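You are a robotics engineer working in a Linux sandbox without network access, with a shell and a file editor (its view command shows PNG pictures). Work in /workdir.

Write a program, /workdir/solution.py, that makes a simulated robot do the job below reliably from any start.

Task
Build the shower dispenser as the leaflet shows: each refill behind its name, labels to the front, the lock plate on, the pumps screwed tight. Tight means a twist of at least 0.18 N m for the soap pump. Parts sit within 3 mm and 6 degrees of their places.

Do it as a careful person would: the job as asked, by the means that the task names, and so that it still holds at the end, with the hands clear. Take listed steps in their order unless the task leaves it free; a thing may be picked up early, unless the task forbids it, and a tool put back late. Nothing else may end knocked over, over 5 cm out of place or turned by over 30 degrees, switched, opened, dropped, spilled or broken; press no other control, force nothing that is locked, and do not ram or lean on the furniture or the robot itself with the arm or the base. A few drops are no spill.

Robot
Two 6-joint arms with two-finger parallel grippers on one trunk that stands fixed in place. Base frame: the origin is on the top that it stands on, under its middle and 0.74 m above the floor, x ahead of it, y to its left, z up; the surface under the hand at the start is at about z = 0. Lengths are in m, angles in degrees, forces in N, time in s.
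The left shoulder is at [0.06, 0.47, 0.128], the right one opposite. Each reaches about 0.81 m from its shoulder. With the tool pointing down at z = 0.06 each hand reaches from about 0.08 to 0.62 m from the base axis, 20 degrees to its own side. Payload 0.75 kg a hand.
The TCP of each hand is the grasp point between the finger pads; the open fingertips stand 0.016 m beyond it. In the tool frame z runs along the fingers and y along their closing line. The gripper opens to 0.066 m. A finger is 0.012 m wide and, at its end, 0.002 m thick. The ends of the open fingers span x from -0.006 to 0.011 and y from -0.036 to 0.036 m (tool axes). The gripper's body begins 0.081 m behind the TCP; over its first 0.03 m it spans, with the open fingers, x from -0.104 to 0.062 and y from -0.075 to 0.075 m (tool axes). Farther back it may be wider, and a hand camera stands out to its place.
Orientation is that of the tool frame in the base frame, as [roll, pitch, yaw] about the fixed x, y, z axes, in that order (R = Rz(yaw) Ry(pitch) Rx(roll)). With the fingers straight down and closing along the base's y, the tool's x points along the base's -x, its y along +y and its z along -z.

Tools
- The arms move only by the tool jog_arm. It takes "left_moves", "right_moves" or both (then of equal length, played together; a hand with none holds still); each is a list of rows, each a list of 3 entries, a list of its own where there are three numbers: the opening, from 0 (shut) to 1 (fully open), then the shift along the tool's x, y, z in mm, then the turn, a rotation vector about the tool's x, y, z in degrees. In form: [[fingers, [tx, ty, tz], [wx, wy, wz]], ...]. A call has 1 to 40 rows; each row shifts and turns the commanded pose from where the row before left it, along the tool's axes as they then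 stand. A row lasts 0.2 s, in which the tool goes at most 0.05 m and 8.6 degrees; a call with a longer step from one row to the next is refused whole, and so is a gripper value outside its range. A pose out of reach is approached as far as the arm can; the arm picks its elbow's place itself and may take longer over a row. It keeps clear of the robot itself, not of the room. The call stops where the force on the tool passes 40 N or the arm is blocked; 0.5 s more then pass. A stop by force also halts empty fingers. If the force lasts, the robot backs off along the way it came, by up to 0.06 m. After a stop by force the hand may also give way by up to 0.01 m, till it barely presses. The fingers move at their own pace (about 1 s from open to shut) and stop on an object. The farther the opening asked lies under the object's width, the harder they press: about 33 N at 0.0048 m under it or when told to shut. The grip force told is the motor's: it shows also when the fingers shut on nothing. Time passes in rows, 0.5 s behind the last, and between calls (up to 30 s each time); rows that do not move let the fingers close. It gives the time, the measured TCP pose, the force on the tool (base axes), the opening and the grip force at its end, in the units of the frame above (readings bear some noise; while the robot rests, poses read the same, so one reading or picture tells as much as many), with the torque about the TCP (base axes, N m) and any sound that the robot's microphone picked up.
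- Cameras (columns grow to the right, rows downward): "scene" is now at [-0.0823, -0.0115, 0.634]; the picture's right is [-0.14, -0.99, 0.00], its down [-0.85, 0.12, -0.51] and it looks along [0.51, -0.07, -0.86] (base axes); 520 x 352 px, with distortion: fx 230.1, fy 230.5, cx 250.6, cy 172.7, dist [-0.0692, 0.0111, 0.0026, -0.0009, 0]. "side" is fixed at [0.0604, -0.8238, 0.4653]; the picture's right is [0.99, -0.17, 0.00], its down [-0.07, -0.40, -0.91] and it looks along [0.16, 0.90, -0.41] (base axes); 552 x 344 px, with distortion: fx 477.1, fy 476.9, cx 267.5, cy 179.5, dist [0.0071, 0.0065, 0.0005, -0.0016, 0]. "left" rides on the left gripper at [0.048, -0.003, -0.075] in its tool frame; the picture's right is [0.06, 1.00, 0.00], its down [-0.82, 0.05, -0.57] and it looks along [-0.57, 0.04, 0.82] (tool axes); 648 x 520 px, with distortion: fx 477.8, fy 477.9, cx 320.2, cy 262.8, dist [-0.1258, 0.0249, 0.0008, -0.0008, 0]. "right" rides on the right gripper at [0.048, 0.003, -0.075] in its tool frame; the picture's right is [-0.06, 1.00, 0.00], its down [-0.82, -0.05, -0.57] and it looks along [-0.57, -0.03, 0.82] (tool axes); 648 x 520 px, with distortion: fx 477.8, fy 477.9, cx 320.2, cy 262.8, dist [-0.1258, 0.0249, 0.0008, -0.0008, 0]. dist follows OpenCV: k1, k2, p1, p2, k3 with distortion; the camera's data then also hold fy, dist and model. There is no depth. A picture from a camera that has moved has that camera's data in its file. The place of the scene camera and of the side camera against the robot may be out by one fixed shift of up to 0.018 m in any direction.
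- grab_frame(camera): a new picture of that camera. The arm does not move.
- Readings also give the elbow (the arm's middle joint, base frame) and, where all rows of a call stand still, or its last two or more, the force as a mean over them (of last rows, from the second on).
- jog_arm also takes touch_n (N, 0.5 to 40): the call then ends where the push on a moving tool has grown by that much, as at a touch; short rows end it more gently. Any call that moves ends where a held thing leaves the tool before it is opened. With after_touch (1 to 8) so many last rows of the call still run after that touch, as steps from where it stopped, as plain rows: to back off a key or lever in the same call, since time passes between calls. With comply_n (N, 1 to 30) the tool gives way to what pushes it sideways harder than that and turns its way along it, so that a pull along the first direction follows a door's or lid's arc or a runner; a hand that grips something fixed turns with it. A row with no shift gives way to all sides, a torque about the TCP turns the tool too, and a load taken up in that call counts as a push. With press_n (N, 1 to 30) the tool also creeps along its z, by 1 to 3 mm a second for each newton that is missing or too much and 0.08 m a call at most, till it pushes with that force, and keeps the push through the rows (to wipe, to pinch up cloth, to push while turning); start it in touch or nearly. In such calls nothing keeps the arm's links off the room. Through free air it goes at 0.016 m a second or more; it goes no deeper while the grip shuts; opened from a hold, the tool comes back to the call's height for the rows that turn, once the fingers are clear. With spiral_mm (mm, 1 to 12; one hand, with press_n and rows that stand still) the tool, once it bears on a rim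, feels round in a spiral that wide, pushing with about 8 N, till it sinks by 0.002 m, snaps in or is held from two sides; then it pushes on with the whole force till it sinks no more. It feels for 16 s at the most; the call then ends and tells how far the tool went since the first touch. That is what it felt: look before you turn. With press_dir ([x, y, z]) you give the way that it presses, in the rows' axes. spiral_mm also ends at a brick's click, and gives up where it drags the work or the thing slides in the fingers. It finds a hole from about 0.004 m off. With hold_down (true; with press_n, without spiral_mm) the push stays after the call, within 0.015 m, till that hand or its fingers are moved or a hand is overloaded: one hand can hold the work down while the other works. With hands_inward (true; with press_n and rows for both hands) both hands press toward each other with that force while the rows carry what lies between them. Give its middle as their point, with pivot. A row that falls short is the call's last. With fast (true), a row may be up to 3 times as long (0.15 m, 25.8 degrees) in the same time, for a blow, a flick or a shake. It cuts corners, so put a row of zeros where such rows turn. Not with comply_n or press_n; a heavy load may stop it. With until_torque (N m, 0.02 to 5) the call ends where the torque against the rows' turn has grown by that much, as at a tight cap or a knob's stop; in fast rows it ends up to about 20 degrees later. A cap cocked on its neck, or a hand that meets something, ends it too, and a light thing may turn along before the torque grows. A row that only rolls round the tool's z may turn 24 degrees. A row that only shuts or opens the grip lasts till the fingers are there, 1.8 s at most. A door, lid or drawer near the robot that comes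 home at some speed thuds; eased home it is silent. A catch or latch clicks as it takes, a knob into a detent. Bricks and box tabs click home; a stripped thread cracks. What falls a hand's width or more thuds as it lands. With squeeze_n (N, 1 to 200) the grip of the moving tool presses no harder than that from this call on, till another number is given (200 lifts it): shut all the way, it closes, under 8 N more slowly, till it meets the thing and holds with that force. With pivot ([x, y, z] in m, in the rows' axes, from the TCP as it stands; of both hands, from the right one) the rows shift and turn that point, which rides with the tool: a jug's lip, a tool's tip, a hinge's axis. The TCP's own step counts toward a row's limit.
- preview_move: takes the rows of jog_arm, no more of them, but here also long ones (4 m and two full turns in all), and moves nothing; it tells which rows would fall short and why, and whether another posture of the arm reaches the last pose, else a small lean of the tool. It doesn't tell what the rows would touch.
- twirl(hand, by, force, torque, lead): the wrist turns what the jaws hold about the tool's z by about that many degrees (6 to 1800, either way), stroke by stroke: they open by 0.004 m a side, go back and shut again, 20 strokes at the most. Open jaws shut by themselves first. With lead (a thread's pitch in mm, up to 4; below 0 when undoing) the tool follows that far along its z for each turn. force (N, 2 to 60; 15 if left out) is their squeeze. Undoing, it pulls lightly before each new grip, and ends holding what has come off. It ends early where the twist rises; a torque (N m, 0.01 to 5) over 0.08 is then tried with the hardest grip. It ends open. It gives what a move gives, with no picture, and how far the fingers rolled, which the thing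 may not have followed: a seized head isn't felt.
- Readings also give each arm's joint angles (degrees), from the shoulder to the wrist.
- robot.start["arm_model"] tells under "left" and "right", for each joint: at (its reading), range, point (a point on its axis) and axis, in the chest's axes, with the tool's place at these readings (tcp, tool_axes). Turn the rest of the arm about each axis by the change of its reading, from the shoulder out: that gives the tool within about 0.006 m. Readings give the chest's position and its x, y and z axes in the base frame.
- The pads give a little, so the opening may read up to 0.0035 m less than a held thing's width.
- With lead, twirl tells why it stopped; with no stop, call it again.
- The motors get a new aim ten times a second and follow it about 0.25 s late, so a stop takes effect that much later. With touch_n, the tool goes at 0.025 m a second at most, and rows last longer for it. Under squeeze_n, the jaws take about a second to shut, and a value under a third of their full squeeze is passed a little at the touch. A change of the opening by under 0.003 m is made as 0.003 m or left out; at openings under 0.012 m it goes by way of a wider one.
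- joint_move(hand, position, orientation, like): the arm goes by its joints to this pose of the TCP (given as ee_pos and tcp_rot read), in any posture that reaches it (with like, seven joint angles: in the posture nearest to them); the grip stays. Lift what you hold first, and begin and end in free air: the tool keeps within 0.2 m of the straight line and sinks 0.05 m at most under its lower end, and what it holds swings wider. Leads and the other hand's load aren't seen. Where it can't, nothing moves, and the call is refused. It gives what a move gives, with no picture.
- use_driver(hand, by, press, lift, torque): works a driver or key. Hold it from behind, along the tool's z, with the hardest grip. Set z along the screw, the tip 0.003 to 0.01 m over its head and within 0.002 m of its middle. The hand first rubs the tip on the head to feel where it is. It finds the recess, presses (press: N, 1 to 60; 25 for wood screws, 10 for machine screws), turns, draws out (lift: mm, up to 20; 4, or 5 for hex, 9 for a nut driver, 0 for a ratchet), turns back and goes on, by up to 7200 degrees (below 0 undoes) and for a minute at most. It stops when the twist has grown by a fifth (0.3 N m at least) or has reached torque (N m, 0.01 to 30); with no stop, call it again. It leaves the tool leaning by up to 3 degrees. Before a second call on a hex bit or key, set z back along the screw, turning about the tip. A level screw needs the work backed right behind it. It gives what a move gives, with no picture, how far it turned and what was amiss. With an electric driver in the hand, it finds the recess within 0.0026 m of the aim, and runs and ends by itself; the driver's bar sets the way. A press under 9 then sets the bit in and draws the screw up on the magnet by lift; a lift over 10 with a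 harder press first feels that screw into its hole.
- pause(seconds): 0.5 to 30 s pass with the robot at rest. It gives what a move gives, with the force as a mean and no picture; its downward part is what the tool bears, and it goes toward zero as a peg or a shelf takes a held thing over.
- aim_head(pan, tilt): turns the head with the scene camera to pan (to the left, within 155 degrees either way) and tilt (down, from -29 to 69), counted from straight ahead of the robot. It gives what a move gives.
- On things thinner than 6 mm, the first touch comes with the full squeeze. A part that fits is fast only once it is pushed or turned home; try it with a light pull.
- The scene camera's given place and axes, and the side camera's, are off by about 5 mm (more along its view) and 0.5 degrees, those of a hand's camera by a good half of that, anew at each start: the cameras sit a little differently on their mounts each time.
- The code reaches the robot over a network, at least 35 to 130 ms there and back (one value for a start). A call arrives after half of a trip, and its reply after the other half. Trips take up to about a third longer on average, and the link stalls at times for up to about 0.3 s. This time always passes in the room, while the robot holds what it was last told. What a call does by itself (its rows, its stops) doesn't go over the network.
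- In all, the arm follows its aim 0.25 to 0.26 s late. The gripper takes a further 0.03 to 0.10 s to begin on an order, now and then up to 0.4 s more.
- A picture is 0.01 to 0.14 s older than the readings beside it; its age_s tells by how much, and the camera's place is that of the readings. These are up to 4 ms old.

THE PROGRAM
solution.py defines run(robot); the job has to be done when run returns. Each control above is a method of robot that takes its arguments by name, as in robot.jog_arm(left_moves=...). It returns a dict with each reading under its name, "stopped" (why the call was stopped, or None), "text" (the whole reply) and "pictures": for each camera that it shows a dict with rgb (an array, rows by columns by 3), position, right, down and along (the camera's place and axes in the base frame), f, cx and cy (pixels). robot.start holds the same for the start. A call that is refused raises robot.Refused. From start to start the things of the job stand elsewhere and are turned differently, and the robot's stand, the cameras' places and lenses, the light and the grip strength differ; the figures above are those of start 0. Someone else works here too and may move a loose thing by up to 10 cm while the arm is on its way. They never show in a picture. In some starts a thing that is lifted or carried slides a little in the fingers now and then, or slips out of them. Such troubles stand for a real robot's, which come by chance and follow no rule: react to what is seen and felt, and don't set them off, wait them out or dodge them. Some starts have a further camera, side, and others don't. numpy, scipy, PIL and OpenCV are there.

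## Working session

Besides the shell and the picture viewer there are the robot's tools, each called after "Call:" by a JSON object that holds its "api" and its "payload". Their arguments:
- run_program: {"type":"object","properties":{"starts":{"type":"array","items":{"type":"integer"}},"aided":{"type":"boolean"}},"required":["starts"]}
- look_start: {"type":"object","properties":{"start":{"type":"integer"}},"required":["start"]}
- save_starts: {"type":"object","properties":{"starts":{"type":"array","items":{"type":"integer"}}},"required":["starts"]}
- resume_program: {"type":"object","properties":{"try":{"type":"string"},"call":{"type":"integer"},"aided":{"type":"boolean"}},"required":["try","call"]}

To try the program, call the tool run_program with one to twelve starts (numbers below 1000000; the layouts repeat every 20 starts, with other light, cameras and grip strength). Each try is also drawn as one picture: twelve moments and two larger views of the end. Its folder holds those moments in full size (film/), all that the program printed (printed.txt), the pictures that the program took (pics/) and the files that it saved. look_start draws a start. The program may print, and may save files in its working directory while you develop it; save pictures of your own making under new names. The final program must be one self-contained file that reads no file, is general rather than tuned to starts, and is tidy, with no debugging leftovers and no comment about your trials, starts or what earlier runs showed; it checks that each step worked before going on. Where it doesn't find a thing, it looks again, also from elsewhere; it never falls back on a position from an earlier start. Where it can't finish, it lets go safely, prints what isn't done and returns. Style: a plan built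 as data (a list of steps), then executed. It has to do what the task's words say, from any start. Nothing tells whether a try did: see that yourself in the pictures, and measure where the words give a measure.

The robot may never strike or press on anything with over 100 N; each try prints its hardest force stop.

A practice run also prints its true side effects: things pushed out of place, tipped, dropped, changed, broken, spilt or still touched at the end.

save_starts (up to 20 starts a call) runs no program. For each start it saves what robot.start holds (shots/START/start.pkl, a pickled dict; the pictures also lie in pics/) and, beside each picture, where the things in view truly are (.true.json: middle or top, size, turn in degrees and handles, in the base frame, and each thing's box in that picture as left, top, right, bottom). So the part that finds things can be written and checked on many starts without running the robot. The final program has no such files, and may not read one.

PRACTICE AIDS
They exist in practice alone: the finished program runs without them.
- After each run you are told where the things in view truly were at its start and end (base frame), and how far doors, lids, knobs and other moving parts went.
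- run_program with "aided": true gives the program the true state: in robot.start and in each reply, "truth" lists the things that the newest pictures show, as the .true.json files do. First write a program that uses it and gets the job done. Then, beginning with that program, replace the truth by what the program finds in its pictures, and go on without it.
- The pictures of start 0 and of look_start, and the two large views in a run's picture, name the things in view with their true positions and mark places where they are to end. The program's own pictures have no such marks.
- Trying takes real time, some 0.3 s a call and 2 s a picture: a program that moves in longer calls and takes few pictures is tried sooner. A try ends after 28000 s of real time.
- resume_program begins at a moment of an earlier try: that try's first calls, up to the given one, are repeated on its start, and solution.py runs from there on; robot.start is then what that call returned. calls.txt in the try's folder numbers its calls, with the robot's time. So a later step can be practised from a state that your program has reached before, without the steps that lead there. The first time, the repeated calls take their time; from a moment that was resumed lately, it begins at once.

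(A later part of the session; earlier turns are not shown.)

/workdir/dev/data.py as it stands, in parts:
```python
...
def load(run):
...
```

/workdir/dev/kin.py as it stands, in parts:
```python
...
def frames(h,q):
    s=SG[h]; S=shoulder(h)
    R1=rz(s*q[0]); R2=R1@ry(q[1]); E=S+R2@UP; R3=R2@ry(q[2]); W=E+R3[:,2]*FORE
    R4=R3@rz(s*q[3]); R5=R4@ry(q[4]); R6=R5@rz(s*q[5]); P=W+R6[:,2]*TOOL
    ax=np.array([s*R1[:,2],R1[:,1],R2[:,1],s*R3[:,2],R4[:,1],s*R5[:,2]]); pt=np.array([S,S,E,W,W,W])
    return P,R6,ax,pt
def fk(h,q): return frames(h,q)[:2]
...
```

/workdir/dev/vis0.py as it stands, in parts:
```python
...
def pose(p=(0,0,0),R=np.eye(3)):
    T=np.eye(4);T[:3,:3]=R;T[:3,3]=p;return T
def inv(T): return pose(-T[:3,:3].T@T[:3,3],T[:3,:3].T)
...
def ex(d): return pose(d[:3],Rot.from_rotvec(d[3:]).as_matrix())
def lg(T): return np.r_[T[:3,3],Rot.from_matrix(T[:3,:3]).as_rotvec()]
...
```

```bash
cd /workdir/dev; cat > err.py <<'EOF'
from data import *
from scipy.optimize import least_squares
np.set_printoptions(precision=2,suppress=True,linewidth=200)
D,OB,V=pickle.load(open('ba.pkl','rb'))
def feats(h,q):
    P,R,ax,pt=frames(h,q); S,E,W=pt[0],pt[2],pt[3]
    ms=[((S+E)/2,0.8,1),((E+W)/2,0.6,2),(W+R[:,2]*0.1,0.8,5)]
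    tau=np.zeros(6)
    for c,m,last in ms:
        for j in range(last+1): tau[j]+=ax[j]@np.cross(c-pt[j],[0,0,-9.81*m])
    return tau
for run in sorted({v['run'] for v in V}):
  for h in ('left','right'):
    vs=[v for v in V if v['run']==run and v['hand']==h]
    cov=[np.linalg.inv(v['H']) for v in vs]
    vs=[v for v,c in zip(vs,cov) if np.sqrt(np.trace(c[:3,:3]))<0.0012]
    mount=pose(np.mean([(inv(v['tool'])@v['T0'])[:3,3] for v in vs],0),Rot.from_matrix([(inv(v['tool'])@v['T0'])[:3,:3] for v in vs]).mean().as_matrix())
    def res(x,use,prior=True):
        r=[]
        for v in vs:
            q=v['q']; dq=x[:6]+use[0]*x[12:18]*feats(h,q)
            Tq=pose(*fk(h,q+dq))@inv(pose(*fk(h,q)))@v['tool']
            Tq=ex(use[1]*x[18:24])@Tq
            d=lg(inv(Tq@ex(x[6:12]))@v['T']@inv(mount)); r.append(d/np.r_[[.001]*3,[.004]*3])
        r=np.array(r)
        return np.r_[r.ravel(),x/np.r_[[.05]*6,[.003]*3,[.005]*3,[.02]*6,[.005]*3,[.01]*3]] if prior else r*np.r_[[1]*3,[.004*57.3]*3]
    print(run,h,len(vs),'raw',np.sqrt((res(np.zeros(24),(0,0),False)**2).mean(0)))
    for use in ((0,0),(1,0),(1,1)):
        s=least_squares(res,np.zeros(24),args=(use,),loss='soft_l1'); x=s.x
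        print('  ',use,'rms',np.sqrt((res(x,use,False)**2).mean(0)),'off',np.degrees(x[:6]),'mount',x[6:9]*1000,np.degrees(x[9:12]),'k',np.degrees(x[12:18]),x[18:21]*1000,np.degrees(x[21:]))
    if run.endswith('9'):
        r=res(x,use,False)
        for v,a in zip(vs,r): print('      ',v['idx'],np.degrees(v['q']).round(),a)
EOF
python3 err.py
```

```text
005_start15 left 34 raw [6.12 6.3  3.71 3.01 3.63 2.09]
   (0, 0) rms [1.75 1.16 1.39 0.16 0.17 0.07] off [ 0.61  1.6  -1.08 -3.84  2.2  -1.8 ] mount [ 0.3   0.83 -2.47] [0.1  0.18 0.02] k [0. 0. 0. 0. 0. 0.] [0. 0. 0.] [0. 0. 0.]
   (1, 0) rms [1.68 1.08 1.25 0.17 0.19 0.09] off [ 0.61  1.7  -1.98 -3.84  2.1  -1.8 ] mount [ 0.25  0.8  -2.85] [0.09 0.17 0.02] k [ 0.   -0.02  0.31 -0.85 -0.36  0.  ] [0. 0. 0.] [0. 0. 0.]
   (1, 1) rms [0.42 0.41 0.61 0.08 0.1  0.06] off [ 0.48  0.37 -0.03 -3.32  2.13 -1.3 ] mount [0.23 0.15 0.67] [0.17 0.16 0.01] k [-0.    0.02  0.09 -0.36  0.13  0.  ] [ 4.79 -1.62 -1.02] [ 0.18 -0.53 -0.6 ]
005_start15 right 34 raw [1.8  3.4  0.79 0.24 0.33 2.35]
   (0, 0) rms [0.5  0.44 0.3  0.06 0.09 0.04] off [ 0.19  0.1   0.02 -0.36 -0.23  2.48] mount [ 1.91  3.32 -1.54] [-0.03  0.13  0.02] k [0. 0. 0. 0. 0. 0.] [0. 0. 0.] [0. 0. 0.]
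   (1, 0) rms [0.44 0.41 0.3  0.06 0.09 0.04] off [ 0.19  0.08 -0.19 -0.36 -0.27  2.49] mount [ 1.9   3.31 -1.8 ] [-0.03  0.12  0.02] k [ 0.    0.    0.08 -0.41 -0.29  0.  ] [0. 0. 0.] [0. 0. 0.]
   (1, 1) rms [0.3  0.33 0.29 0.06 0.09 0.04] off [ 0.14 -0.13  0.3  -0.35 -0.35  2.44] mount [ 1.99  3.23 -0.42] [-0.03  0.11  0.02] k [-0.    0.01 -0.   -0.19 -0.02 -0.  ] [-0.12  0.65  1.31] [-0.05  0.01  0.  ]
005_start2 left 21 raw [6.54 2.07 7.95 0.96 1.02 0.45]
   (0, 0) rms [0.41 0.53 0.44 0.11 0.12 0.07] off [-0.7   0.02 -0.2   1.17  0.96 -0.23] mount [ 5.12  0.28 -6.85] [-0.16  0.09  0.  ] k [0. 0. 0. 0. 0. 0.] [0. 0. 0.] [0. 0. 0.]
   (1, 0) rms [0.37 0.5  0.37 0.08 0.1  0.06] off [-0.72 -0.12 -1.61  1.18  0.94 -0.24] mount [ 5.17  0.29 -6.94] [-0.19  0.09  0.  ] k [ 0.    0.03  0.44 -0.89 -0.39  0.  ] [0. 0. 0.] [0. 0. 0.]
   (1, 1) rms [0.34 0.45 0.35 0.08 0.1  0.07] off [-0.62 -0.08 -1.62  1.19  0.76 -0.14] mount [ 5.2   0.29 -6.3 ] [-0.19  0.09  0.  ] k [ 0.    0.02  0.48 -0.78 -0.43  0.  ] [0.5  0.82 1.3 ] [ 0.05  0.02 -0.02]
005_start2 right 32 raw [2.12 2.1  1.15 0.73 1.01 1.86]
   (0, 0) rms [0.51 0.6  0.54 0.08 0.12 0.09] off [ 0.57  0.41  0.08 -1.14 -0.31 -1.32] mount [-1.69  1.43 -2.37] [-0.01 -0.38 -0.01] k [0. 0. 0. 0. 0. 0.] [0. 0. 0.] [0. 0. 0.]
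   (1, 0) rms [0.52 0.58 0.52 0.08 0.11 0.09] off [ 0.58  0.35 -1.15 -1.14 -0.31 -1.32] mount [-1.7   1.43 -2.41] [-0.01 -0.38 -0.01] k [-0.    0.01  0.38 -0.42 -0.24  0.  ] [0. 0. 0.] [0. 0. 0.]
   (1, 1) rms [0.36 0.38 0.33 0.07 0.1  0.09] off [ 0.24  0.25 -0.18 -0.84 -0.28 -1.6 ] mount [-1.5   1.42 -1.46] [-0.03 -0.39 -0.01] k [ 0.    0.01  0.12 -0.2  -0.2  -0.  ] [ 0.14  0.9  -0.84] [-0.12 -0.3   0.04]
005_start9 left 31 raw [5.28 3.9  1.82 1.37 1.5  0.19]
   (0, 0) rms [0.91 0.72 0.95 0.08 0.14 0.08] off [ 0.13  0.82 -1.1  -1.41  1.72  0.  ] mount [ 3.78  1.98 -2.12] [ 0.23 -0.06  0.  ] k [0. 0. 0. 0. 0. 0.] [0. 0. 0.] [0. 0. 0.]
   (1, 0) rms [0.9  0.71 0.67 0.1  0.14 0.08] off [ 0.14  1.18 -0.8  -1.4   1.72  0.  ] mount [ 3.8   2.02 -2.1 ] [ 0.22 -0.08  0.  ] k [ 0.   -0.06 -0.09 -0.34 -0.08  0.  ] [0. 0. 0.] [0. 0. 0.]
   (1, 1) rms [0.39 0.39 0.43 0.07 0.11 0.08] off [ 0.26  0.05 -0.22 -1.5   1.5   0.27] mount [ 4.03  1.94 -1.23] [ 0.24 -0.09 -0.  ] k [-0.   -0.   -0.02 -0.14  0.18  0.  ] [ 1.21 -0.93  0.08] [ 0.15  0.21 -0.15]
       5 [  77.   30.   52.   -0.   99. -167.] [ 0.32  0.61 -0.02  0.19 -0.05  0.26]
       7 [  52.   39.   37.    0.  104. -167.] [ 0.2   0.28  0.24 -0.01  0.03 -0.04]
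       9 [  57.    6.   80.  -27.   81. -156.] [-0.32 -0.51 -0.32  0.04  0.09 -0.01]
       11 [  86.   16.   75.  -14.   83. -151.] [-0.59  0.04 -0.14 -0.02 -0.05  0.05]
       13 [  71.   26.   56.    0.   99. -140.] [-0.08  0.55 -0.59  0.02 -0.02  0.03]
       15 [  31.    5.   78.    1.   98. -127.] [-0.02 -0.18 -1.14  0.    0.14 -0.09]
       17 [  90.   23.   63.  -24.   98. -119.] [ 0.42  0.32  0.45  0.17 -0.14 -0.01]
       19 [  13.   -2.   97.    2.   85. -118.] [-0.05  0.38  0.33 -0.04  0.02 -0.02]
       23 [ 53.  33.  46.  -0. 102. -81.] [-0.18 -0.3   0.06 -0.1  -0.04 -0.01]
       27 [ 48.  16.  69.   0.  95. -63.] [-0.67 -0.44  0.4  -0.02 -0.15  0.02]
       29 [ 56.  34.  39.   0. 106. -53.] [ 0.11  0.15 -0.07 -0.02 -0.01  0.01]
       31 [ 47.   5.  83.  -1.  91. -47.] [ 0.39 -0.75  0.23 -0.06  0.07 -0.04]
       33 [ 48.   9.  79.  -0.  91. -45.] [-0.24  0.06 -0.35 -0.09 -0.    0.  ]
       35 [  1. -13. 112.  26.  99. -44.] [-0.03  0.19  0.06  0.    0.12  0.08]
       37 [ 55.  14.  69.  -0.  98. -25.] [-0.12  0.17  0.19 -0.03 -0.03  0.03]
       39 [ 61.  34.  46.  -0. 101. -25.] [-0.07 -0.15  0.53 -0.14 -0.22  0.02]
       41 [ 53.   7.  79.  -1.  94. -25.] [ 0.43 -0.38  0.59  0.04 -0.    0.04]
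       43 [ 61.  28.  49.  -0. 103. -20.] [ 0.12 -0.05  0.17  0.04 -0.09 -0.03]
       45 [ 61.  25.  58.  -0.  98. -10.] [ 0.43  0.18  0.61  0.06 -0.05  0.04]
       47 [ 24. -24. 106.   1.  98.  -4.] [0.38 1.17 0.22 0.12 0.04 0.03]
       49 [ 64.  33.  47.  -0. 100.  -2.] [-0.18  0.19  0.03  0.01  0.04  0.03]
       51 [63. 24. 61. -0. 97. -0.] [ 0.63  0.24  0.11  0.04 -0.01 -0.04]
       53 [ 66.  23.  53.   0. 103.  15.] [ 0.01  0.17 -0.38  0.06  0.04 -0.03]
       55 [56.  2. 88.  0. 90. 15.] [ 0.39  0.17  0.36 -0.04 -0.02  0.04]
       57 [65. 14. 69.  0. 97. 38.] [-0.7  -0.26 -0.53 -0.06  0.17 -0.13]
       59 [ 69.  24.  52.  -0. 104.  57.] [-1.11 -0.36 -1.13  0.07  0.3  -0.09]
       63 [42. -4. 92.  7. 81. 84.] [-0.14 -0.04 -0.48 -0.09  0.19  0.07]
       65 [ 63.  23.  60.  -0.  96. 112.] [-0.25 -0.47  0.11 -0.03 -0.11 -0.24]
       67 [ 54.   4.  84.   3.  94. 116.] [-0.01  0.23  0.03 -0.07 -0.1  -0.03]
       69 [ 37.  -1.  91.   1.  90. 117.] [ 0.32 -0.27 -0.01  0.04 -0.12  0.  ]
       71 [ 42.  19.  68.  -0.  94. 122.] [ 0.54 -0.55 -0.37  0.08 -0.    0.05]
005_start9 right 33 raw [3.13 2.74 1.78 0.2  0.22 0.41]
   (0, 0) rms [0.49 0.61 0.92 0.12 0.09 0.07] off [ 0.42  0.08  0.04 -0.09 -0.28  0.8 ] mount [2.76 1.08 0.59] [-0.1  -0.11  0.01] k [0. 0. 0. 0. 0. 0.] [0. 0. 0.] [0. 0. 0.]
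   (1, 0) rms [0.51 0.59 0.77 0.12 0.1  0.07] off [ 0.42 -0.09  0.53 -0.1  -0.32  0.8 ] mount [2.72 1.08 0.35] [-0.1  -0.13  0.01] k [ 0.    0.03 -0.13  0.12 -0.22  0.  ] [0. 0. 0.] [0. 0. 0.]
   (1, 1) rms [0.33 0.37 0.64 0.08 0.08 0.06] off [ 0.21  0.36  0.26  0.07 -0.41  0.49] mount [ 2.61  0.97 -0.08] [-0.11 -0.12  0.  ] k [ 0.   -0.01 -0.13 -0.35 -0.26 -0.  ] [-1.18 -0.87 -0.83] [-0.15 -0.13 -0.13]
       95 [  76.   27.   61.  -23.   68. -167.] [-0.05 -0.22 -0.14 -0.05 -0.   -0.08]
       97 [  40.   -7.   99.    0.   88. -121.] [-0.17 -0.33 -0.36 -0.09  0.02  0.04]
       101 [ 48.  32.  50.  12.  86. -93.] [-0.06  0.23  0.25 -0.02 -0.03 -0.01]
       103 [ 51.  28.  50.   1. 102. -76.] [ 0.22  0.29 -0.02  0.04  0.02 -0.04]
       105 [ 51.  25.  53.  -0. 102. -73.] [-0.2   0.49  0.12 -0.04  0.05 -0.04]
       107 [ 73.  29.  50.  -1. 101. -66.] [ 0.1   0.07 -0.18  0.07  0.05 -0.04]
       109 [ 73.  29.  50.  -1. 100. -66.] [ 0.38 -0.24  0.22 -0.01 -0.04 -0.1 ]
       111 [ 52.  19.  71.   0.  92. -64.] [-0.15  0.08  0.13 -0.    0.04 -0.07]
       113 [ 40. -26. 114.   1.  90. -58.] [-0.11  0.26  0.07 -0.08  0.01 -0.04]
       115 [ 53.  18.  63.  -0.  99. -46.] [-0.3  -0.43 -0.12 -0.02 -0.01 -0.02]
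       117 [ 75.  21.  62.  -0.  97. -37.] [ 0.17  0.32  0.51  0.2  -0.15 -0.07]
       119 [ 76.  21.  63.  -0.  96. -34.] [ 0.52  0.67  0.9   0.2  -0.12  0.  ]
       121 [ 76.   0. 101. -20. 102. -33.] [ 0.29 -0.06 -0.15 -0.06 -0.01  0.03]
       123 [ 58.  28.  50.  -0. 102. -30.] [-0.71 -0.2  -0.35  0.04 -0.08  0.03]
       125 [ 78.  21.  67.  -0.  93. -19.] [ 0.28 -0.01 -0.1   0.01  0.   -0.05]
       127 [ 59.  23.  55.   0. 102. -19.] [ 0.14  0.04  0.17 -0.04 -0.05  0.01]
       129 [ 60.  35.  43.   4.  97. -12.] [-1.    0.03  0.21  0.   -0.11 -0.02]
       131 [ 61.  30.  50.   0. 101. -12.] [ 0.23 -0.09 -0.04  0.03  0.1  -0.05]
       133 [60. 16. 67. -0. 97. -9.] [ 0.4  -0.32  0.29 -0.01  0.14  0.03]
       135 [60. 15. 70. -0. 95. -3.] [-0.   -0.03  0.24 -0.02  0.03  0.04]
       137 [63. 18. 69. -0. 93. 20.] [-0.56  0.08  0.05 -0.13 -0.06  0.17]
       139 [64. 17. 67.  0. 97. 23.] [-0.11  0.07 -0.5  -0.01 -0.02  0.02]
       141 [ 62. -28. 120.   0.  87.  25.] [ 0.17 -0.18  0.05  0.05 -0.02  0.01]
       143 [ 68.  38.  36.  -1. 115.  52.] [ 0.09  0.09 -0.4  -0.11  0.01 -0.05]
       145 [ 70.  48.  18.   0. 114.  73.] [-0.23  0.5   3.16  0.16  0.13  0.07]
       147 [ 71.  36.  35.  -0. 110.  79.] [-0.43 -1.4  -0.92  0.07  0.22 -0.05]
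       149 [ 72. -13. 104.   0.  88. 107.] [ 0.17  0.21 -0.26  0.08 -0.02  0.09]
       151 [ 67.  34.  45.  -0. 101. 112.] [-0.03  0.08 -0.44 -0.07  0.05 -0.01]
       153 [ 67.  10.  82.   1.  65. 130.] [ 0.04 -0.34 -0.15 -0.07  0.   -0.01]
       155 [ 65.  -4.  99.   0.  84. 142.] [-0.09 -0.68 -0.08 -0.12 -0.16  0.01]
       157 [ 65.  -4.  96.  -2.  87. 154.] [ 0.49  0.25 -0.06  0.02 -0.1   0.13]
       159 [ 61.   1.  87.  -0.  91. 165.] [ 0.37  0.35 -0.07  0.04 -0.03  0.08]
       161 [ 59.   1.  92.   0.  88. 166.] [ 0.01 -0.01  0.07 -0.05  0.09  0.04]
```

```bash
cd /workdir; ls; ls dev runs shots; wc -l dev/*.py; cat dev/kin.py dev/base1.py
```

```text
dev
pics
runs
shots
solution.py
start0
tmp
dev:
an1.py
ba.pkl
ba.py
base0.py
base1.py
data.py
e1.py
e2.py
e3.py
err.py
kin.py
kin0.py
mont.py
t1.py
vis0.py

runs:
002_start15
003_start2
004_start6
005_start15
005_start2
005_start9

shots:
0
1
10
11
12
13
14
15
16
17
18
19
2
3
4
5
6
7
8
9
   16 dev/an1.py
   62 dev/ba.py
   34 dev/base0.py
   53 dev/base1.py
   57 dev/data.py
   39 dev/e1.py
   32 dev/e2.py
   33 dev/e3.py
   33 dev/err.py
   27 dev/kin.py
   37 dev/kin0.py
   12 dev/mont.py
   11 dev/t1.py
  161 dev/vis0.py
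  607 total
import numpy as np
from scipy.spatial.transform import Rotation as Rot
def rx(a): c,s=np.cos(a),np.sin(a); return np.array([[1,0,0],[0,c,-s],[0,s,c]])
def ry(a): c,s=np.cos(a),np.sin(a); return np.array([[c,0,s],[0,1,0],[-s,0,c]])
def rz(a): c,s=np.cos(a),np.sin(a); return np.array([[c,-s,0],[s,c,0],[0,0,1]])
def rpy(r): return Rot.from_euler('xyz', r, degrees=True).as_matrix()
SG={'left':-1,'right':1}
UP=np.array([0.0595,0,0.300]); FORE=0.300; TOOL=0.1997
def shoulder(h): return np.array([0.06,-0.47*SG[h],0.128])
def q6(j): return np.radians(np.delete(np.array(j,float),2))
def frames(h,q):
    s=SG[h]; S=shoulder(h)
    R1=rz(s*q[0]); R2=R1@ry(q[1]); E=S+R2@UP; R3=R2@ry(q[2]); W=E+R3[:,2]*FORE
    R4=R3@rz(s*q[3]); R5=R4@ry(q[4]); R6=R5@rz(s*q[5]); P=W+R6[:,2]*TOOL
    ax=np.array([s*R1[:,2],R1[:,1],R2[:,1],s*R3[:,2],R4[:,1],s*R5[:,2]]); pt=np.array([S,S,E,W,W,W])
    return P,R6,ax,pt
def fk(h,q): return frames(h,q)[:2]
def jac(h,q):
    P,R,ax,pt=frames(h,q); return np.vstack([np.cross(ax,P-pt).T,ax.T])
def ik(h,p,R,qn):
    s=SG[h]; W=p-R[:,2]*TOOL-shoulder(h)
    a=np.arctan2(W[1],W[0]); r=np.hypot(W[0],W[1]); d=np.linalg.norm(W); L=np.linalg.norm(UP); off=np.arctan2(UP[0],UP[2])
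    c=(d*d-L*L-FORE**2)/(2*L*FORE); g=np.arccos(np.clip(c,-1,1))
    q2=np.arctan2(r,W[2])-np.arctan2(FORE*np.sin(g),L+FORE*np.cos(g))-off; q3=g+off
    M=(rz(a)@ry(q2+q3)).T@R
    q5=np.arccos(np.clip(M[2,2],-1,1)); q4=np.arctan2(M[1,2],M[0,2]); q7=np.arctan2(M[2,1],-M[2,0])
    return np.array([s*a,q2,q3,s*q4,q5,s*q7])
import pickle, time, os
DOWN=np.diag([-1.,1,-1]); rad=np.radians
LIM=np.radians([[-175,175],[-104,70],[22,178],[-175,175],[-105,124],[-173,173]])
def okq(q): return bool(np.all(q>LIM[:,0]) and np.all(q<LIM[:,1]))
class B:
    def __init__(s,robot):
        s.r=robot; s.last=robot.start; s.log=[('start',{},robot.start)]; s.op={'left':1,'right':1}; s.v=True
    def call(s,name,**k):
        o=getattr(s.r,name)(**k); s.log.append((name,k,o))
        if 'left_ee_pos' in o: s.last=o
        if o.get('stopped'): print(len(s.log)-1,name,'STOP',o['stopped'])
        return o
    def pose(s,h): return np.array(s.last[h+'_ee_pos']),rpy(s.last[h+'_tcp_rot'])
    def q(s,h): return q6(s.last[h+'_joint angles'])
    def rows(s,h,poses):
        rows=[]
        for (p0,R0),(p1,R1) in zip(poses,poses[1:]):
            rows.append([s.op[h],(R0.T@(p1-p0)*1000).tolist(),Rot.from_matrix(R0.T@R1).as_rotvec(degrees=True).tolist()])
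        return rows
    def send(s,h,rows,**k):
        for i in range(0,len(rows),40):
            o=s.call('jog_arm',**{h+'_moves':rows[i:i+40]},**k)
            if o['stopped']: break
        return o
    def goq(s,h,q1,**k):
        q0=s.q(h)
        for n in range(1,200):
            rows=s.rows(h,[fk(h,q0+(q1-q0)*t) for t in np.linspace(0,1,n+1)])
            if max(np.linalg.norm(r[1]) for r in rows)<35 and max(np.linalg.norm(r[2]) for r in rows)<8: break
        return s.send(h,rows,**k)
    def line(s,h,p,R,step=0.03,**k):
        p0,R0=s.pose(h); p=np.array(p,float); rv=Rot.from_matrix(R0.T@R).as_rotvec()
        n=int(max(1,np.ceil(np.linalg.norm(p-p0)/step),np.ceil(np.linalg.norm(rv)/rad(7))))
        return s.send(h,s.rows(h,[(p0+(p-p0)*t,R0@Rot.from_rotvec(rv*t).as_matrix()) for t in np.linspace(0,1,n+1)]),**k)
    def go(s,h,p,R,**k):
        q=ik(h,np.array(p,float),R,None)
        if not okq(q): print('unreachable',h,p,np.degrees(q).round()); return None
        return s.goq(h,q,**k)
    def grip(s,h,v,**k):
        s.op[h]=v; return s.call('jog_arm',**{h+'_moves':[[v,[0,0,0],[0,0,0]]]},**k)
    def pic(s,c): return s.call('grab_frame',camera=c)
    def save(s):
        for n,k,o in s.log:
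            for p in o.get('pictures',{}).values(): p['rgb']=np.asarray(p['rgb'],np.uint8)
        pickle.dump(s.log,open('log.pkl','wb'))
def truths(o):
    T={}
    for t in o['truth']:
        n=t['name']
        if n=='soap pump': T.setdefault('pumps',[]).append(t)
        else: T[n]=t
    return T
PARK={'left':np.array([0.2,0.42,0.3]),'right':np.array([0.2,-0.42,0.3])}
```

```bash
cd /workdir; cat dev/vis0.py dev/data.py
```

```text
import numpy as np, cv2
from scipy.spatial.transform import Rotation as Rot
from kin import *
X,Y,Z=np.eye(3)
def pose(p=(0,0,0),R=np.eye(3)):
    T=np.eye(4);T[:3,:3]=R;T[:3,3]=p;return T
def inv(T): return pose(-T[:3,:3].T@T[:3,3],T[:3,:3].T)
def app(T,P): return np.asarray(P)@T[:3,:3].T+T[:3,3]
def unit(v): return v/np.maximum(np.linalg.norm(v,axis=-1,keepdims=True),1e-12)
def dot(a,b): return np.einsum('...i,...i',a,b)
def ex(d): return pose(d[:3],Rot.from_rotvec(d[3:]).as_matrix())
def lg(T): return np.r_[T[:3,3],Rot.from_matrix(T[:3,:3]).as_rotvec()]
OUT,CREASE,MARK=0,1,2
NONE=np.zeros(3); DARK=-np.ones(3)/3**.5
class Shape:
    def __init__(s,tint): s.rows=[];s.boxes=[];s.cyls=[];s.tint=np.array(tint,float);s.tags=[]
    def add(s,p,t,n1,n2,kind,r=0,tint=None,w=1,tag=''):
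        p=np.atleast_2d(p);n=len(p);b=lambda v:np.broadcast_to(np.array(v,float),(n,3))
        s.rows.append(np.c_[p,b(t),b(n1),b(n2),b(s.tint if tint is None else tint),np.full((n,3),[kind,r,w])]); s.tags+=[tag]*n
    def line(s,a,b,n1,n2,kind,n,**k):
        a,b=np.array(a,float),np.array(b,float); u=(np.arange(n)+.5)/n
        s.add(a+u[:,None]*(b-a),unit(b-a),n1,n2,kind,**k)
    def ring(s,c,rad,up,kind,n,inward=False,**k):
        a=(np.arange(n)+.5)*2*np.pi/n; d=np.c_[np.cos(a),np.sin(a),0*a]
        s.add(np.array(c)+rad*d,np.cross(Z,d),up*Z,-d if inward else d,kind,**k)
    def rod(s,c,rad,z0,z1,n,**k):
        for n1,n2 in ((X,Y),(Y,-X),(-X,-Y),(-Y,X)): s.line((*c,z0),(*c,z1),n1,n2,OUT,n,r=rad,**k)
    def cyl(s,c,rad,z0,z1): s.cyls.append((*c,rad,z0,z1))
    def box(s,lo,hi,ns=None,r=0,kind=CREASE,trim=0,bottom=True,rz=None,**k):
        lo,hi=np.array(lo,float),np.array(hi,float); sh=0.3*max(r,rz or 0)*np.array([1,1,0])
        s.boxes.append((lo+sh,hi-sh))
        if ns is None: return
        E=np.eye(3)
        for i in range(3):
            j,l=(i+1)%3,(i+2)%3; rr=rz if (i==2 and rz is not None) else r
            if not ns[i]: continue
            for sj in (-1,1):
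                for sl in (-1,1):
                    if not bottom and ((j==2 and sj<0) or (l==2 and sl<0)): continue
                    a=np.zeros(3);a[j]=hi[j]-rr if sj>0 else lo[j]+rr; a[l]=hi[l]-rr if sl>0 else lo[l]+rr
                    b=a.copy();tr=max(trim,r if i==2 else (rz or r));a[i]=lo[i]+tr;b[i]=hi[i]-tr
                    s.line(a,b,sj*E[j],sl*E[l],kind,ns[i],r=rr,**k)
    def rect(s,c,u,v,normal,nu,nv,**k):
        c,u,v=(np.array(a,float) for a in (c,u,v))
        for sg in (-1,1):
            s.line(c+sg*v-.9*u,c+sg*v+.9*u,normal,sg*unit(v),MARK,nu,**k); s.line(c+sg*u-.9*v,c+sg*u+.9*v,normal,sg*unit(u),MARK,nv,**k)
    def done(s):
        A=np.vstack(s.rows); s.p,s.t,s.n1,s.n2,s.col=(A[:,i:i+3] for i in range(0,15,3)); s.kind,s.r,s.w=A[:,15:].T; s.tags=np.array(s.tags); return s
    def edges(s,eye):
        v=eye-s.p; vp=v-dot(v,s.t)[:,None]*s.t; d=np.linalg.norm(vp,axis=1); vp=unit(vp)
        n=np.cross(s.t,vp); n*=np.where(dot(n,s.n1+s.n2)<0,-1,1)[:,None]
        k=np.minimum(s.r/np.maximum(d,1e-6),.9)[:,None]; n=n*np.sqrt(1-k*k)+vp*k
        P=s.p+s.r[:,None]*n; v=unit(eye-P); f1,f2=dot(v,s.n1),dot(v,s.n2)
        sil=f1*f2<0
        ok=np.where(s.kind==OUT,sil,np.where(s.kind==CREASE,np.maximum(f1,f2)>0.03,f1>0.15))&(np.abs(dot(v,s.t))<0.98)
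        mark=s.kind==MARK
        out=np.where(mark[:,None],s.n2,n)
        lift=np.where(mark[:,None],s.n1,np.where(sil[:,None],n,s.n1+s.n2))
        return P,out,lift,ok,sil|mark
    def hides(s,P,eye):
        D=eye-P; D=np.where(np.abs(D)<1e-9,1e-9,D); hit=np.zeros(len(P),bool)
        for lo,hi in s.boxes:
            a,b=(lo-P)/D,(hi-P)/D
            hit|=np.maximum(np.minimum(a,b).max(1),0)<np.minimum(np.maximum(a,b).min(1),1)
        for x,y,r,z0,z1 in s.cyls:
            o=P[:,:2]-(x,y); A=dot(D[:,:2],D[:,:2]); B=dot(o,D[:,:2]); disc=B*B-A*(dot(o,o)-r*r); sq=np.sqrt(np.maximum(disc,0))
            a,b=(z0-P[:,2])/D[:,2],(z1-P[:,2])/D[:,2]
            hit|=np.maximum.reduce([(-B-sq)/A,np.minimum(a,b),0*a])<np.minimum.reduce([(-B+sq)/A,np.maximum(a,b),1+0*a])
        return hit
D0=dict(hB=4,sb0=1,b0=0.5,plhz=6,nrz=119,hL=145,hW=42,hH=35,pitch=72,pk=24.5,pkz=32,post=126,pr=7,pz=116,pr2=4,pz2=138,nw=32,nz=18,nh=11,
  bw=24,bh=100,brz=6,br=3,nr=11,nt=119,ni=8,niz=118,lw=18,lz=56,lh=26,
  plL=140,plW=21,plT=6,plh=12.5,pls=5.5,
  cr=15.5,c0=71,c1=92,hr=10,h0=104,h1=116,sw=4,sl=28.5,s0=109,s1=115,tr=3,
  stx=20,sty=85,stz=74,sbx=45,sby=90,sbz=4,sbr=8,rx=45,rw=5,ry=34,rh=16)
TINT={'shampoo refill':unit(np.array([1,-.1,-.8])),'conditioner refill':unit(np.array([1,.45,-.2])),'body wash refill':unit(np.array([-.6,.45,-.7]))}
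def make(D):
    d=type('d',(),{k:v/1000 for k,v in D.items()}); M={}
    s=Shape(DARK); s.box((-d.hL,-d.hW,d.hB),(d.hL,d.hW,d.hH),(50,16,6),trim=.003,tag='base')
    for i,n in enumerate(TINT):
        x=(i-1)*d.pitch
        s.rect((x,0,d.pkz),d.pk*X,d.pk*Y,Z,8,8,tag='pocket')
        s.rect((x,-d.hW,d.nz),d.nw*X,d.nh*Z,-Y,8,3,tint=unit(np.array([[1,.3,-.2],[1,1,1],[-.3,1,.2]][i])),tag='name')
    s.boxes=[(np.array([-d.hL,-d.hW,0]),np.array([d.hL,d.hW,d.pkz]))]
    for x in (-d.post,d.post):
        s.rod((x,0),d.pr,d.hH+.01,d.pz-.002,12,tint=NONE,tag='post'); s.rod((x,0),d.pr2,d.pz+.002,d.pz2-.001,5,tint=NONE,tag='pin')
        s.ring((x,0,d.pz),d.pr,1,CREASE,12,tint=NONE,tag='sh'); s.ring((x,0,d.pz2),d.pr2,1,OUT,10,tint=NONE,tag='tip')
        s.cyl((x,0),d.pr,d.hH,d.pz); s.cyl((x,0),d.pr2,d.pz,d.pz2)
    M['dispenser holder']=s.done()
    for n,t in TINT.items():
        s=Shape(t); s.box((-d.bw,-d.bw,d.b0),(d.bw,d.bw,d.bh),(10,10,22),r=d.br,rz=d.brz,kind=OUT,tag='body')
        s.rod((0,0),d.nr,d.bh+.003,d.nt-.002,5,tint=NONE,tag='neck'); s.cyl((0,0),d.nr,d.bh,d.nt)
        s.ring((0,0,d.nrz),d.nr,1,OUT,24,tint=NONE,w=.5,tag='rim'); s.ring((0,0,d.niz),d.ni,1,MARK,20,tint=DARK,tag='mouth')
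        if 'cond' not in n: s.rect((0,-d.bw,d.lz),d.lw*X,d.lh*Z,-Y,7,9,tint=unit(np.array([.3,.6,1])),tag='label')
        M[n]=s.done()
    s=Shape(NONE); s.box((-d.plL,-d.plW,0),(d.plL,d.plW,d.plT),(50,8,0),trim=.002,bottom=False,tag='top')
    for x in (-d.pitch,0,d.pitch): s.ring((x,0,d.plhz),d.plh,1,MARK,24,tag='hole')
    for x in (-d.post,d.post): s.ring((x,0,d.plhz),d.pls,1,MARK,12,tag='small')
    M['lock plate']=s.done()
    s=Shape(DARK)
    for r,a,b,n,tg in ((d.cr,d.c0,d.c1,32,'collar'),(d.hr,d.h0,d.h1,24,'head')):
        s.rod((0,0),r,a+.001,b-.001,6,tag=tg); s.cyl((0,0),r,a,b); s.ring((0,0,a),r,-1,OUT,n,tag=tg+'0'); s.ring((0,0,b),r,1,OUT,n,tag=tg+'1')
    s.box((-d.sw,-d.sl,d.s0),(d.sw,-.009,d.s1),(3,7,2),r=.001,kind=OUT,tag='spout')
    s.rod((0,0),d.tr,.002,d.c0-.012,14,tint=-DARK,tag='tube'); s.cyl((0,0),d.tr,0,d.c0); s.ring((0,0,0),d.tr,-1,OUT,8,tint=-DARK,tag='tip')
    M['soap pump']=s.done()
    s=Shape(TINT['conditioner refill']); s.box((-d.stx,-d.sty,d.sbz),(d.stx,d.sty,d.stz),(8,30,12),trim=.003,bottom=False,tag='block')
    s.box((-d.sbx,-d.sby,d.sb0),(d.sbx,d.sby,d.sbz),(14,30,0),kind=OUT,trim=d.sbr,tag='foot')
    M['pump stand']=s.done()
    return M
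class View:
    def __init__(s,pic,opening=None):
        s.rgb=np.asarray(pic['rgb']); s.img=cv2.GaussianBlur(s.rgb.astype(np.float32),(0,0),0.7); s.lin=cv2.GaussianBlur((s.rgb.astype(np.float32)/255)**2.2,(0,0),.7)
        s.f=np.array([pic['f'],pic.get('fy',pic['f'])]); s.c=np.array([pic['cx'],pic['cy']]); s.k=np.array(pic.get('dist',np.zeros(5)))
        R=np.array([pic['right'],pic['down'],pic['along']]).T
        s.T0=pose(pic['position'],Rot.from_matrix(R).as_matrix()); s.T=s.T0.copy(); s.h,s.w=s.rgb.shape[:2]
        s.free=np.ones((s.h,s.w),bool)
    def pix(s,C):
        z=np.maximum(C[...,2],1e-3); x,y=C[...,0]/z,C[...,1]/z; r2=np.minimum(x*x+y*y,2.2); k1,k2,p1,p2,_=s.k
        g=1+k1*r2+k2*r2*r2
        return np.stack([x*g+2*p1*x*y+p2*(r2+2*x*x),y*g+p1*(r2+2*y*y)+2*p2*x*y],-1)*s.f+s.c
    def proj(s,P): return s.pix(app(inv(s.T),P))
    def rays(s,uv):
        K=np.array([[s.f[0],0,s.c[0]],[0,s.f[1],s.c[1]],[0,0,1]])
        xy=cv2.undistortPoints(np.array(uv,float).reshape(-1,1,2),K,s.k)[:,0]
        return np.c_[xy,np.ones(len(xy))]
    def inside(s,uv,m=3):
        ok=(uv[:,0]>m)&(uv[:,0]<s.w-1-m)&(uv[:,1]>m)&(uv[:,1]<s.h-1-m)
        i=np.where(ok[:,None],uv,0).round().astype(int); return ok&s.free[i[:,1],i[:,0]]
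def sample(view,shape,T,others):
    """visible edge points"""
    eye=app(inv(T),view.T[:3,3]); P,out,lift,ok,signed=shape.edges(eye)
    A=inv(view.T)@T; C=app(A,P); uv=view.pix(C); ok&=(C[:,2]>.02)&view.inside(uv)
    i=np.flatnonzero(ok); Q=P[i]+.0012*lift[i]; hid=shape.hides(Q,eye)
    for sh,To in others:
        hid|=sh.hides(app(inv(To)@T,Q),app(inv(To),view.T[:3,3]))
    i=i[~hid]
    t=unit(view.pix(C[i]+1e-4*shape.t[i]@A[:3,:3].T)-uv[i]); n=np.c_[-t[:,1],t[:,0]]
    n*=np.where(dot(n,view.pix(C[i]+1e-4*out[i]@A[:3,:3].T)-uv[i])<0,-1,1)[:,None]
    return dict(i=i,P=P[i],C=C[i],uv=uv[i],n=n,t=t,col=shape.col[i]*signed[i,None],w=shape.w[i]*np.where(signed[i],1,.5))
def profile(view,e,L):
    s=np.arange(-L-1,L+1.01,.5,dtype=np.float32); acc=0
    for o in (-2,0,2):
        xy=((e['uv']+o*e['t'])[:,None]+s[None,:,None]*e['n'][:,None]).astype(np.float32)
        acc=acc+cv2.remap(view.lin,xy[...,0],xy[...,1],cv2.INTER_LINEAR,borderMode=cv2.BORDER_REPLICATE)/3
    gl=np.linalg.norm(acc[:,:-4]-acc[:,4:],axis=2); acc=255*acc**(1/2.2)
    g=(acc[:,:-4]-acc[:,4:]); lum=(acc[:,:-4]+acc[:,4:]).mean(2)/2
    m=np.where(e['col'].any(1)[:,None],np.maximum(dot(g,e['col'][:,None]),0),np.linalg.norm(g,axis=2)*.8)
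    return s[2:-2],m/np.sqrt((lum+20)/100),gl
def match(view,e,L,sig):
    s,m,gl=profile(view,e,L); a,b,c=m[:,:-2],m[:,1:-1],m[:,2:]
    pk=(b>a)&(b>=c)&(b>4); off=s[1:-1]+.25*(a-c)/np.minimum(a-2*b+c,-1e-6)*pk
    st=np.where(pk,b*b/(b*b+100),0)*np.sqrt(b/(m.max(1,keepdims=True)+1e-6)); sc=st/(1+(off/sig)**2)
    j=sc.argmax(1); r=np.arange(len(j)); k=np.clip(j[:,None]+1+np.arange(-3,4),0,len(s)-1); G=gl[r[:,None],k]; i=np.clip(G[:,1:-1].argmax(1)+1,1,5)
    a,b,c=G[r,i-1],G[r,i],G[r,i+1]; fine=s[k[r,i]]+np.clip(.25*(a-c)/np.minimum(a-2*b+c,-1e-9),-.3,.3)
    return np.where((b>=a)&(b>=c),fine,off[r,j]),st[r,j]
def draw(view,items,scale=2,gamma=.7):
    im=cv2.resize((255*(view.rgb[...,::-1]/255.)**gamma).astype(np.uint8),None,fx=scale,fy=scale,interpolation=cv2.INTER_CUBIC)
    for k,(sh,T) in enumerate(items):
        e=sample(view,sh,T,items[:k]+items[k+1:])
        for u,c in zip(e['uv'],e['col']):
            cv2.circle(im,tuple(np.round(((u+.5)*scale-.5)*8).astype(int)),9,(0,0,255) if c.any() else (255,0,255),-1,cv2.LINE_AA,3)
    return im
from vis0 import *
import pickle
OFF={'dispenser holder':(0,0,.07),'shampoo refill':(0,0,.06),'conditioner refill':(0,0,.06),'body wash refill':(0,0,.06),'lock plate':(0,0,.003),'soap pump':(0,-.0065,.058),'pump stand':(0,0,.037)}
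def tpose(t):
    R=rz(np.radians(t['yaw'])); return pose(np.array(t['centre'])-R@OFF[t['name']],R)
def finger_mask(v,h,op):
    g=op/2; m=np.zeros((v.h,v.w),np.uint8); A=v.mount
    for sg in(-1,1):
        P=np.array([[-.007,g-.001,.017],[.006,g-.001,.017],[.006,g+.004,.017],[.02,g+.032,-.03],[-.024,g,-.05],[.0,g+.04,-.05],[-.03,g+.04,-.05]])*[1,sg,1]
        uv=v.pix(app(inv(A),P)); cv2.fillConvexPoly(m,cv2.convexHull(uv.round().astype(np.int32)),1)
    dark=cv2.GaussianBlur(v.img.mean(2),(0,0),2)
    return cv2.dilate(m,np.ones((25,25),np.uint8))==0
def load(run):
    log=pickle.load(open(f'/workdir/runs/{run}/log.pkl','rb')); out=[]; world={}
    for idx,(n,k,o) in enumerate(log):
        if 'left_ee_pos' in o: last=o
        tr=[t for t in o.get('truth',[]) if t['name'] in OFF]
        for t in tr:
            if t['name']=='soap pump':
                if t['tilt']>20: continue
                key='soap pump%d'%round(t['centre'][0]/0.05)
            else: key=t['name']
            world[key]=t
        if n=='grab_frame' and k['camera'] in('left','right'):
            h=k['camera']; v=View(o['pictures'][h]); v.hand=h; v.q=q6(last[h+'_joint angles']); v.idx=idx; v.run=run
            v.tool=pose(last[h+'_ee_pos'],rpy(last[h+'_tcp_rot'])); v.op=last[h+'_opening']; v.mount=inv(v.tool)@v.T0
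            v.free=finger_mask(v,h,v.op); v.world=dict(world); v.last=last; out.append(v)
    return out
def items(v,M): return [(M[t['name']],tpose(t)) for t in v.world.values()]
def shift_search(v,its,rng=60):
    g=v.img; gx=cv2.Sobel(g,-1,1,0)/4; gy=cv2.Sobel(g,-1,0,1)/4
    es=[sample(v,sh,T,its[:k]+its[k+1:]) for k,(sh,T) in enumerate(its)]
    uv=np.vstack([e['uv'] for e in es]); n=np.vstack([e['n'] for e in es])
    if len(uv)<30: return None
    b=(np.round(np.arctan2(n[:,1],n[:,0])/np.pi*12)%12).astype(int); S=np.zeros((2*rng+1,)*2)
    for k in set(b):
        a=k*np.pi/12; m=np.linalg.norm(gx*np.cos(a)+gy*np.sin(a),axis=2); m2=np.linalg.norm(-gx*np.sin(a)+gy*np.cos(a),axis=2)
        m=np.maximum(m-1.5*m2,0); m=m*m/(m*m+150)*v.free
        m=cv2.GaussianBlur(cv2.dilate(m.astype(np.float32),np.ones((5,5))),(0,0),2); m=np.pad(m,rng)
        for x,y in uv[b==k].round().astype(int): S+=m[y:y+2*rng+1,x:x+2*rng+1]
    y,x=np.unravel_index(S.argmax(),S.shape); return np.array([x-rng,y-rng]),uv.mean(0)
def cam_jac(v,e):
    C=e['C']; J=np.zeros((len(C),6))
    for k in range(6):
        d=np.zeros(6);d[k]=1e-5; J[:,k]=dot(v.pix(app(inv(ex(d)),C))-e['uv'],e['n'])/1e-5
    return J
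def fit_cam(v,its,sched=((20,10),(14,7),(10,5),(8,3),(6,2),(4,1.5),(4,1),(3,1))):
    W=np.diag(1/np.r_[[.015]*3,[.08]*3]**2)
    for L,sig in sched:
        H=W.copy(); g=-W@lg(inv(v.T0)@v.T); tot=0;good=0
        for k,(sh,T) in enumerate(its):
            e=sample(v,sh,T,its[:k]+its[k+1:])
            if not len(e['i']): continue
            off,st=match(v,e,L,sig); J=cam_jac(v,e); w=e['w']*st/(1+(off/sig)**2)/sig**2
            H+=J.T@(J*w[:,None]); g+=J.T@(w*off); tot+=len(w); good+=((abs(off)<1.5)&(st>.3)).sum()
        v.T=v.T@ex(np.linalg.solve(H,g))
    v.H=H; return good,tot
```

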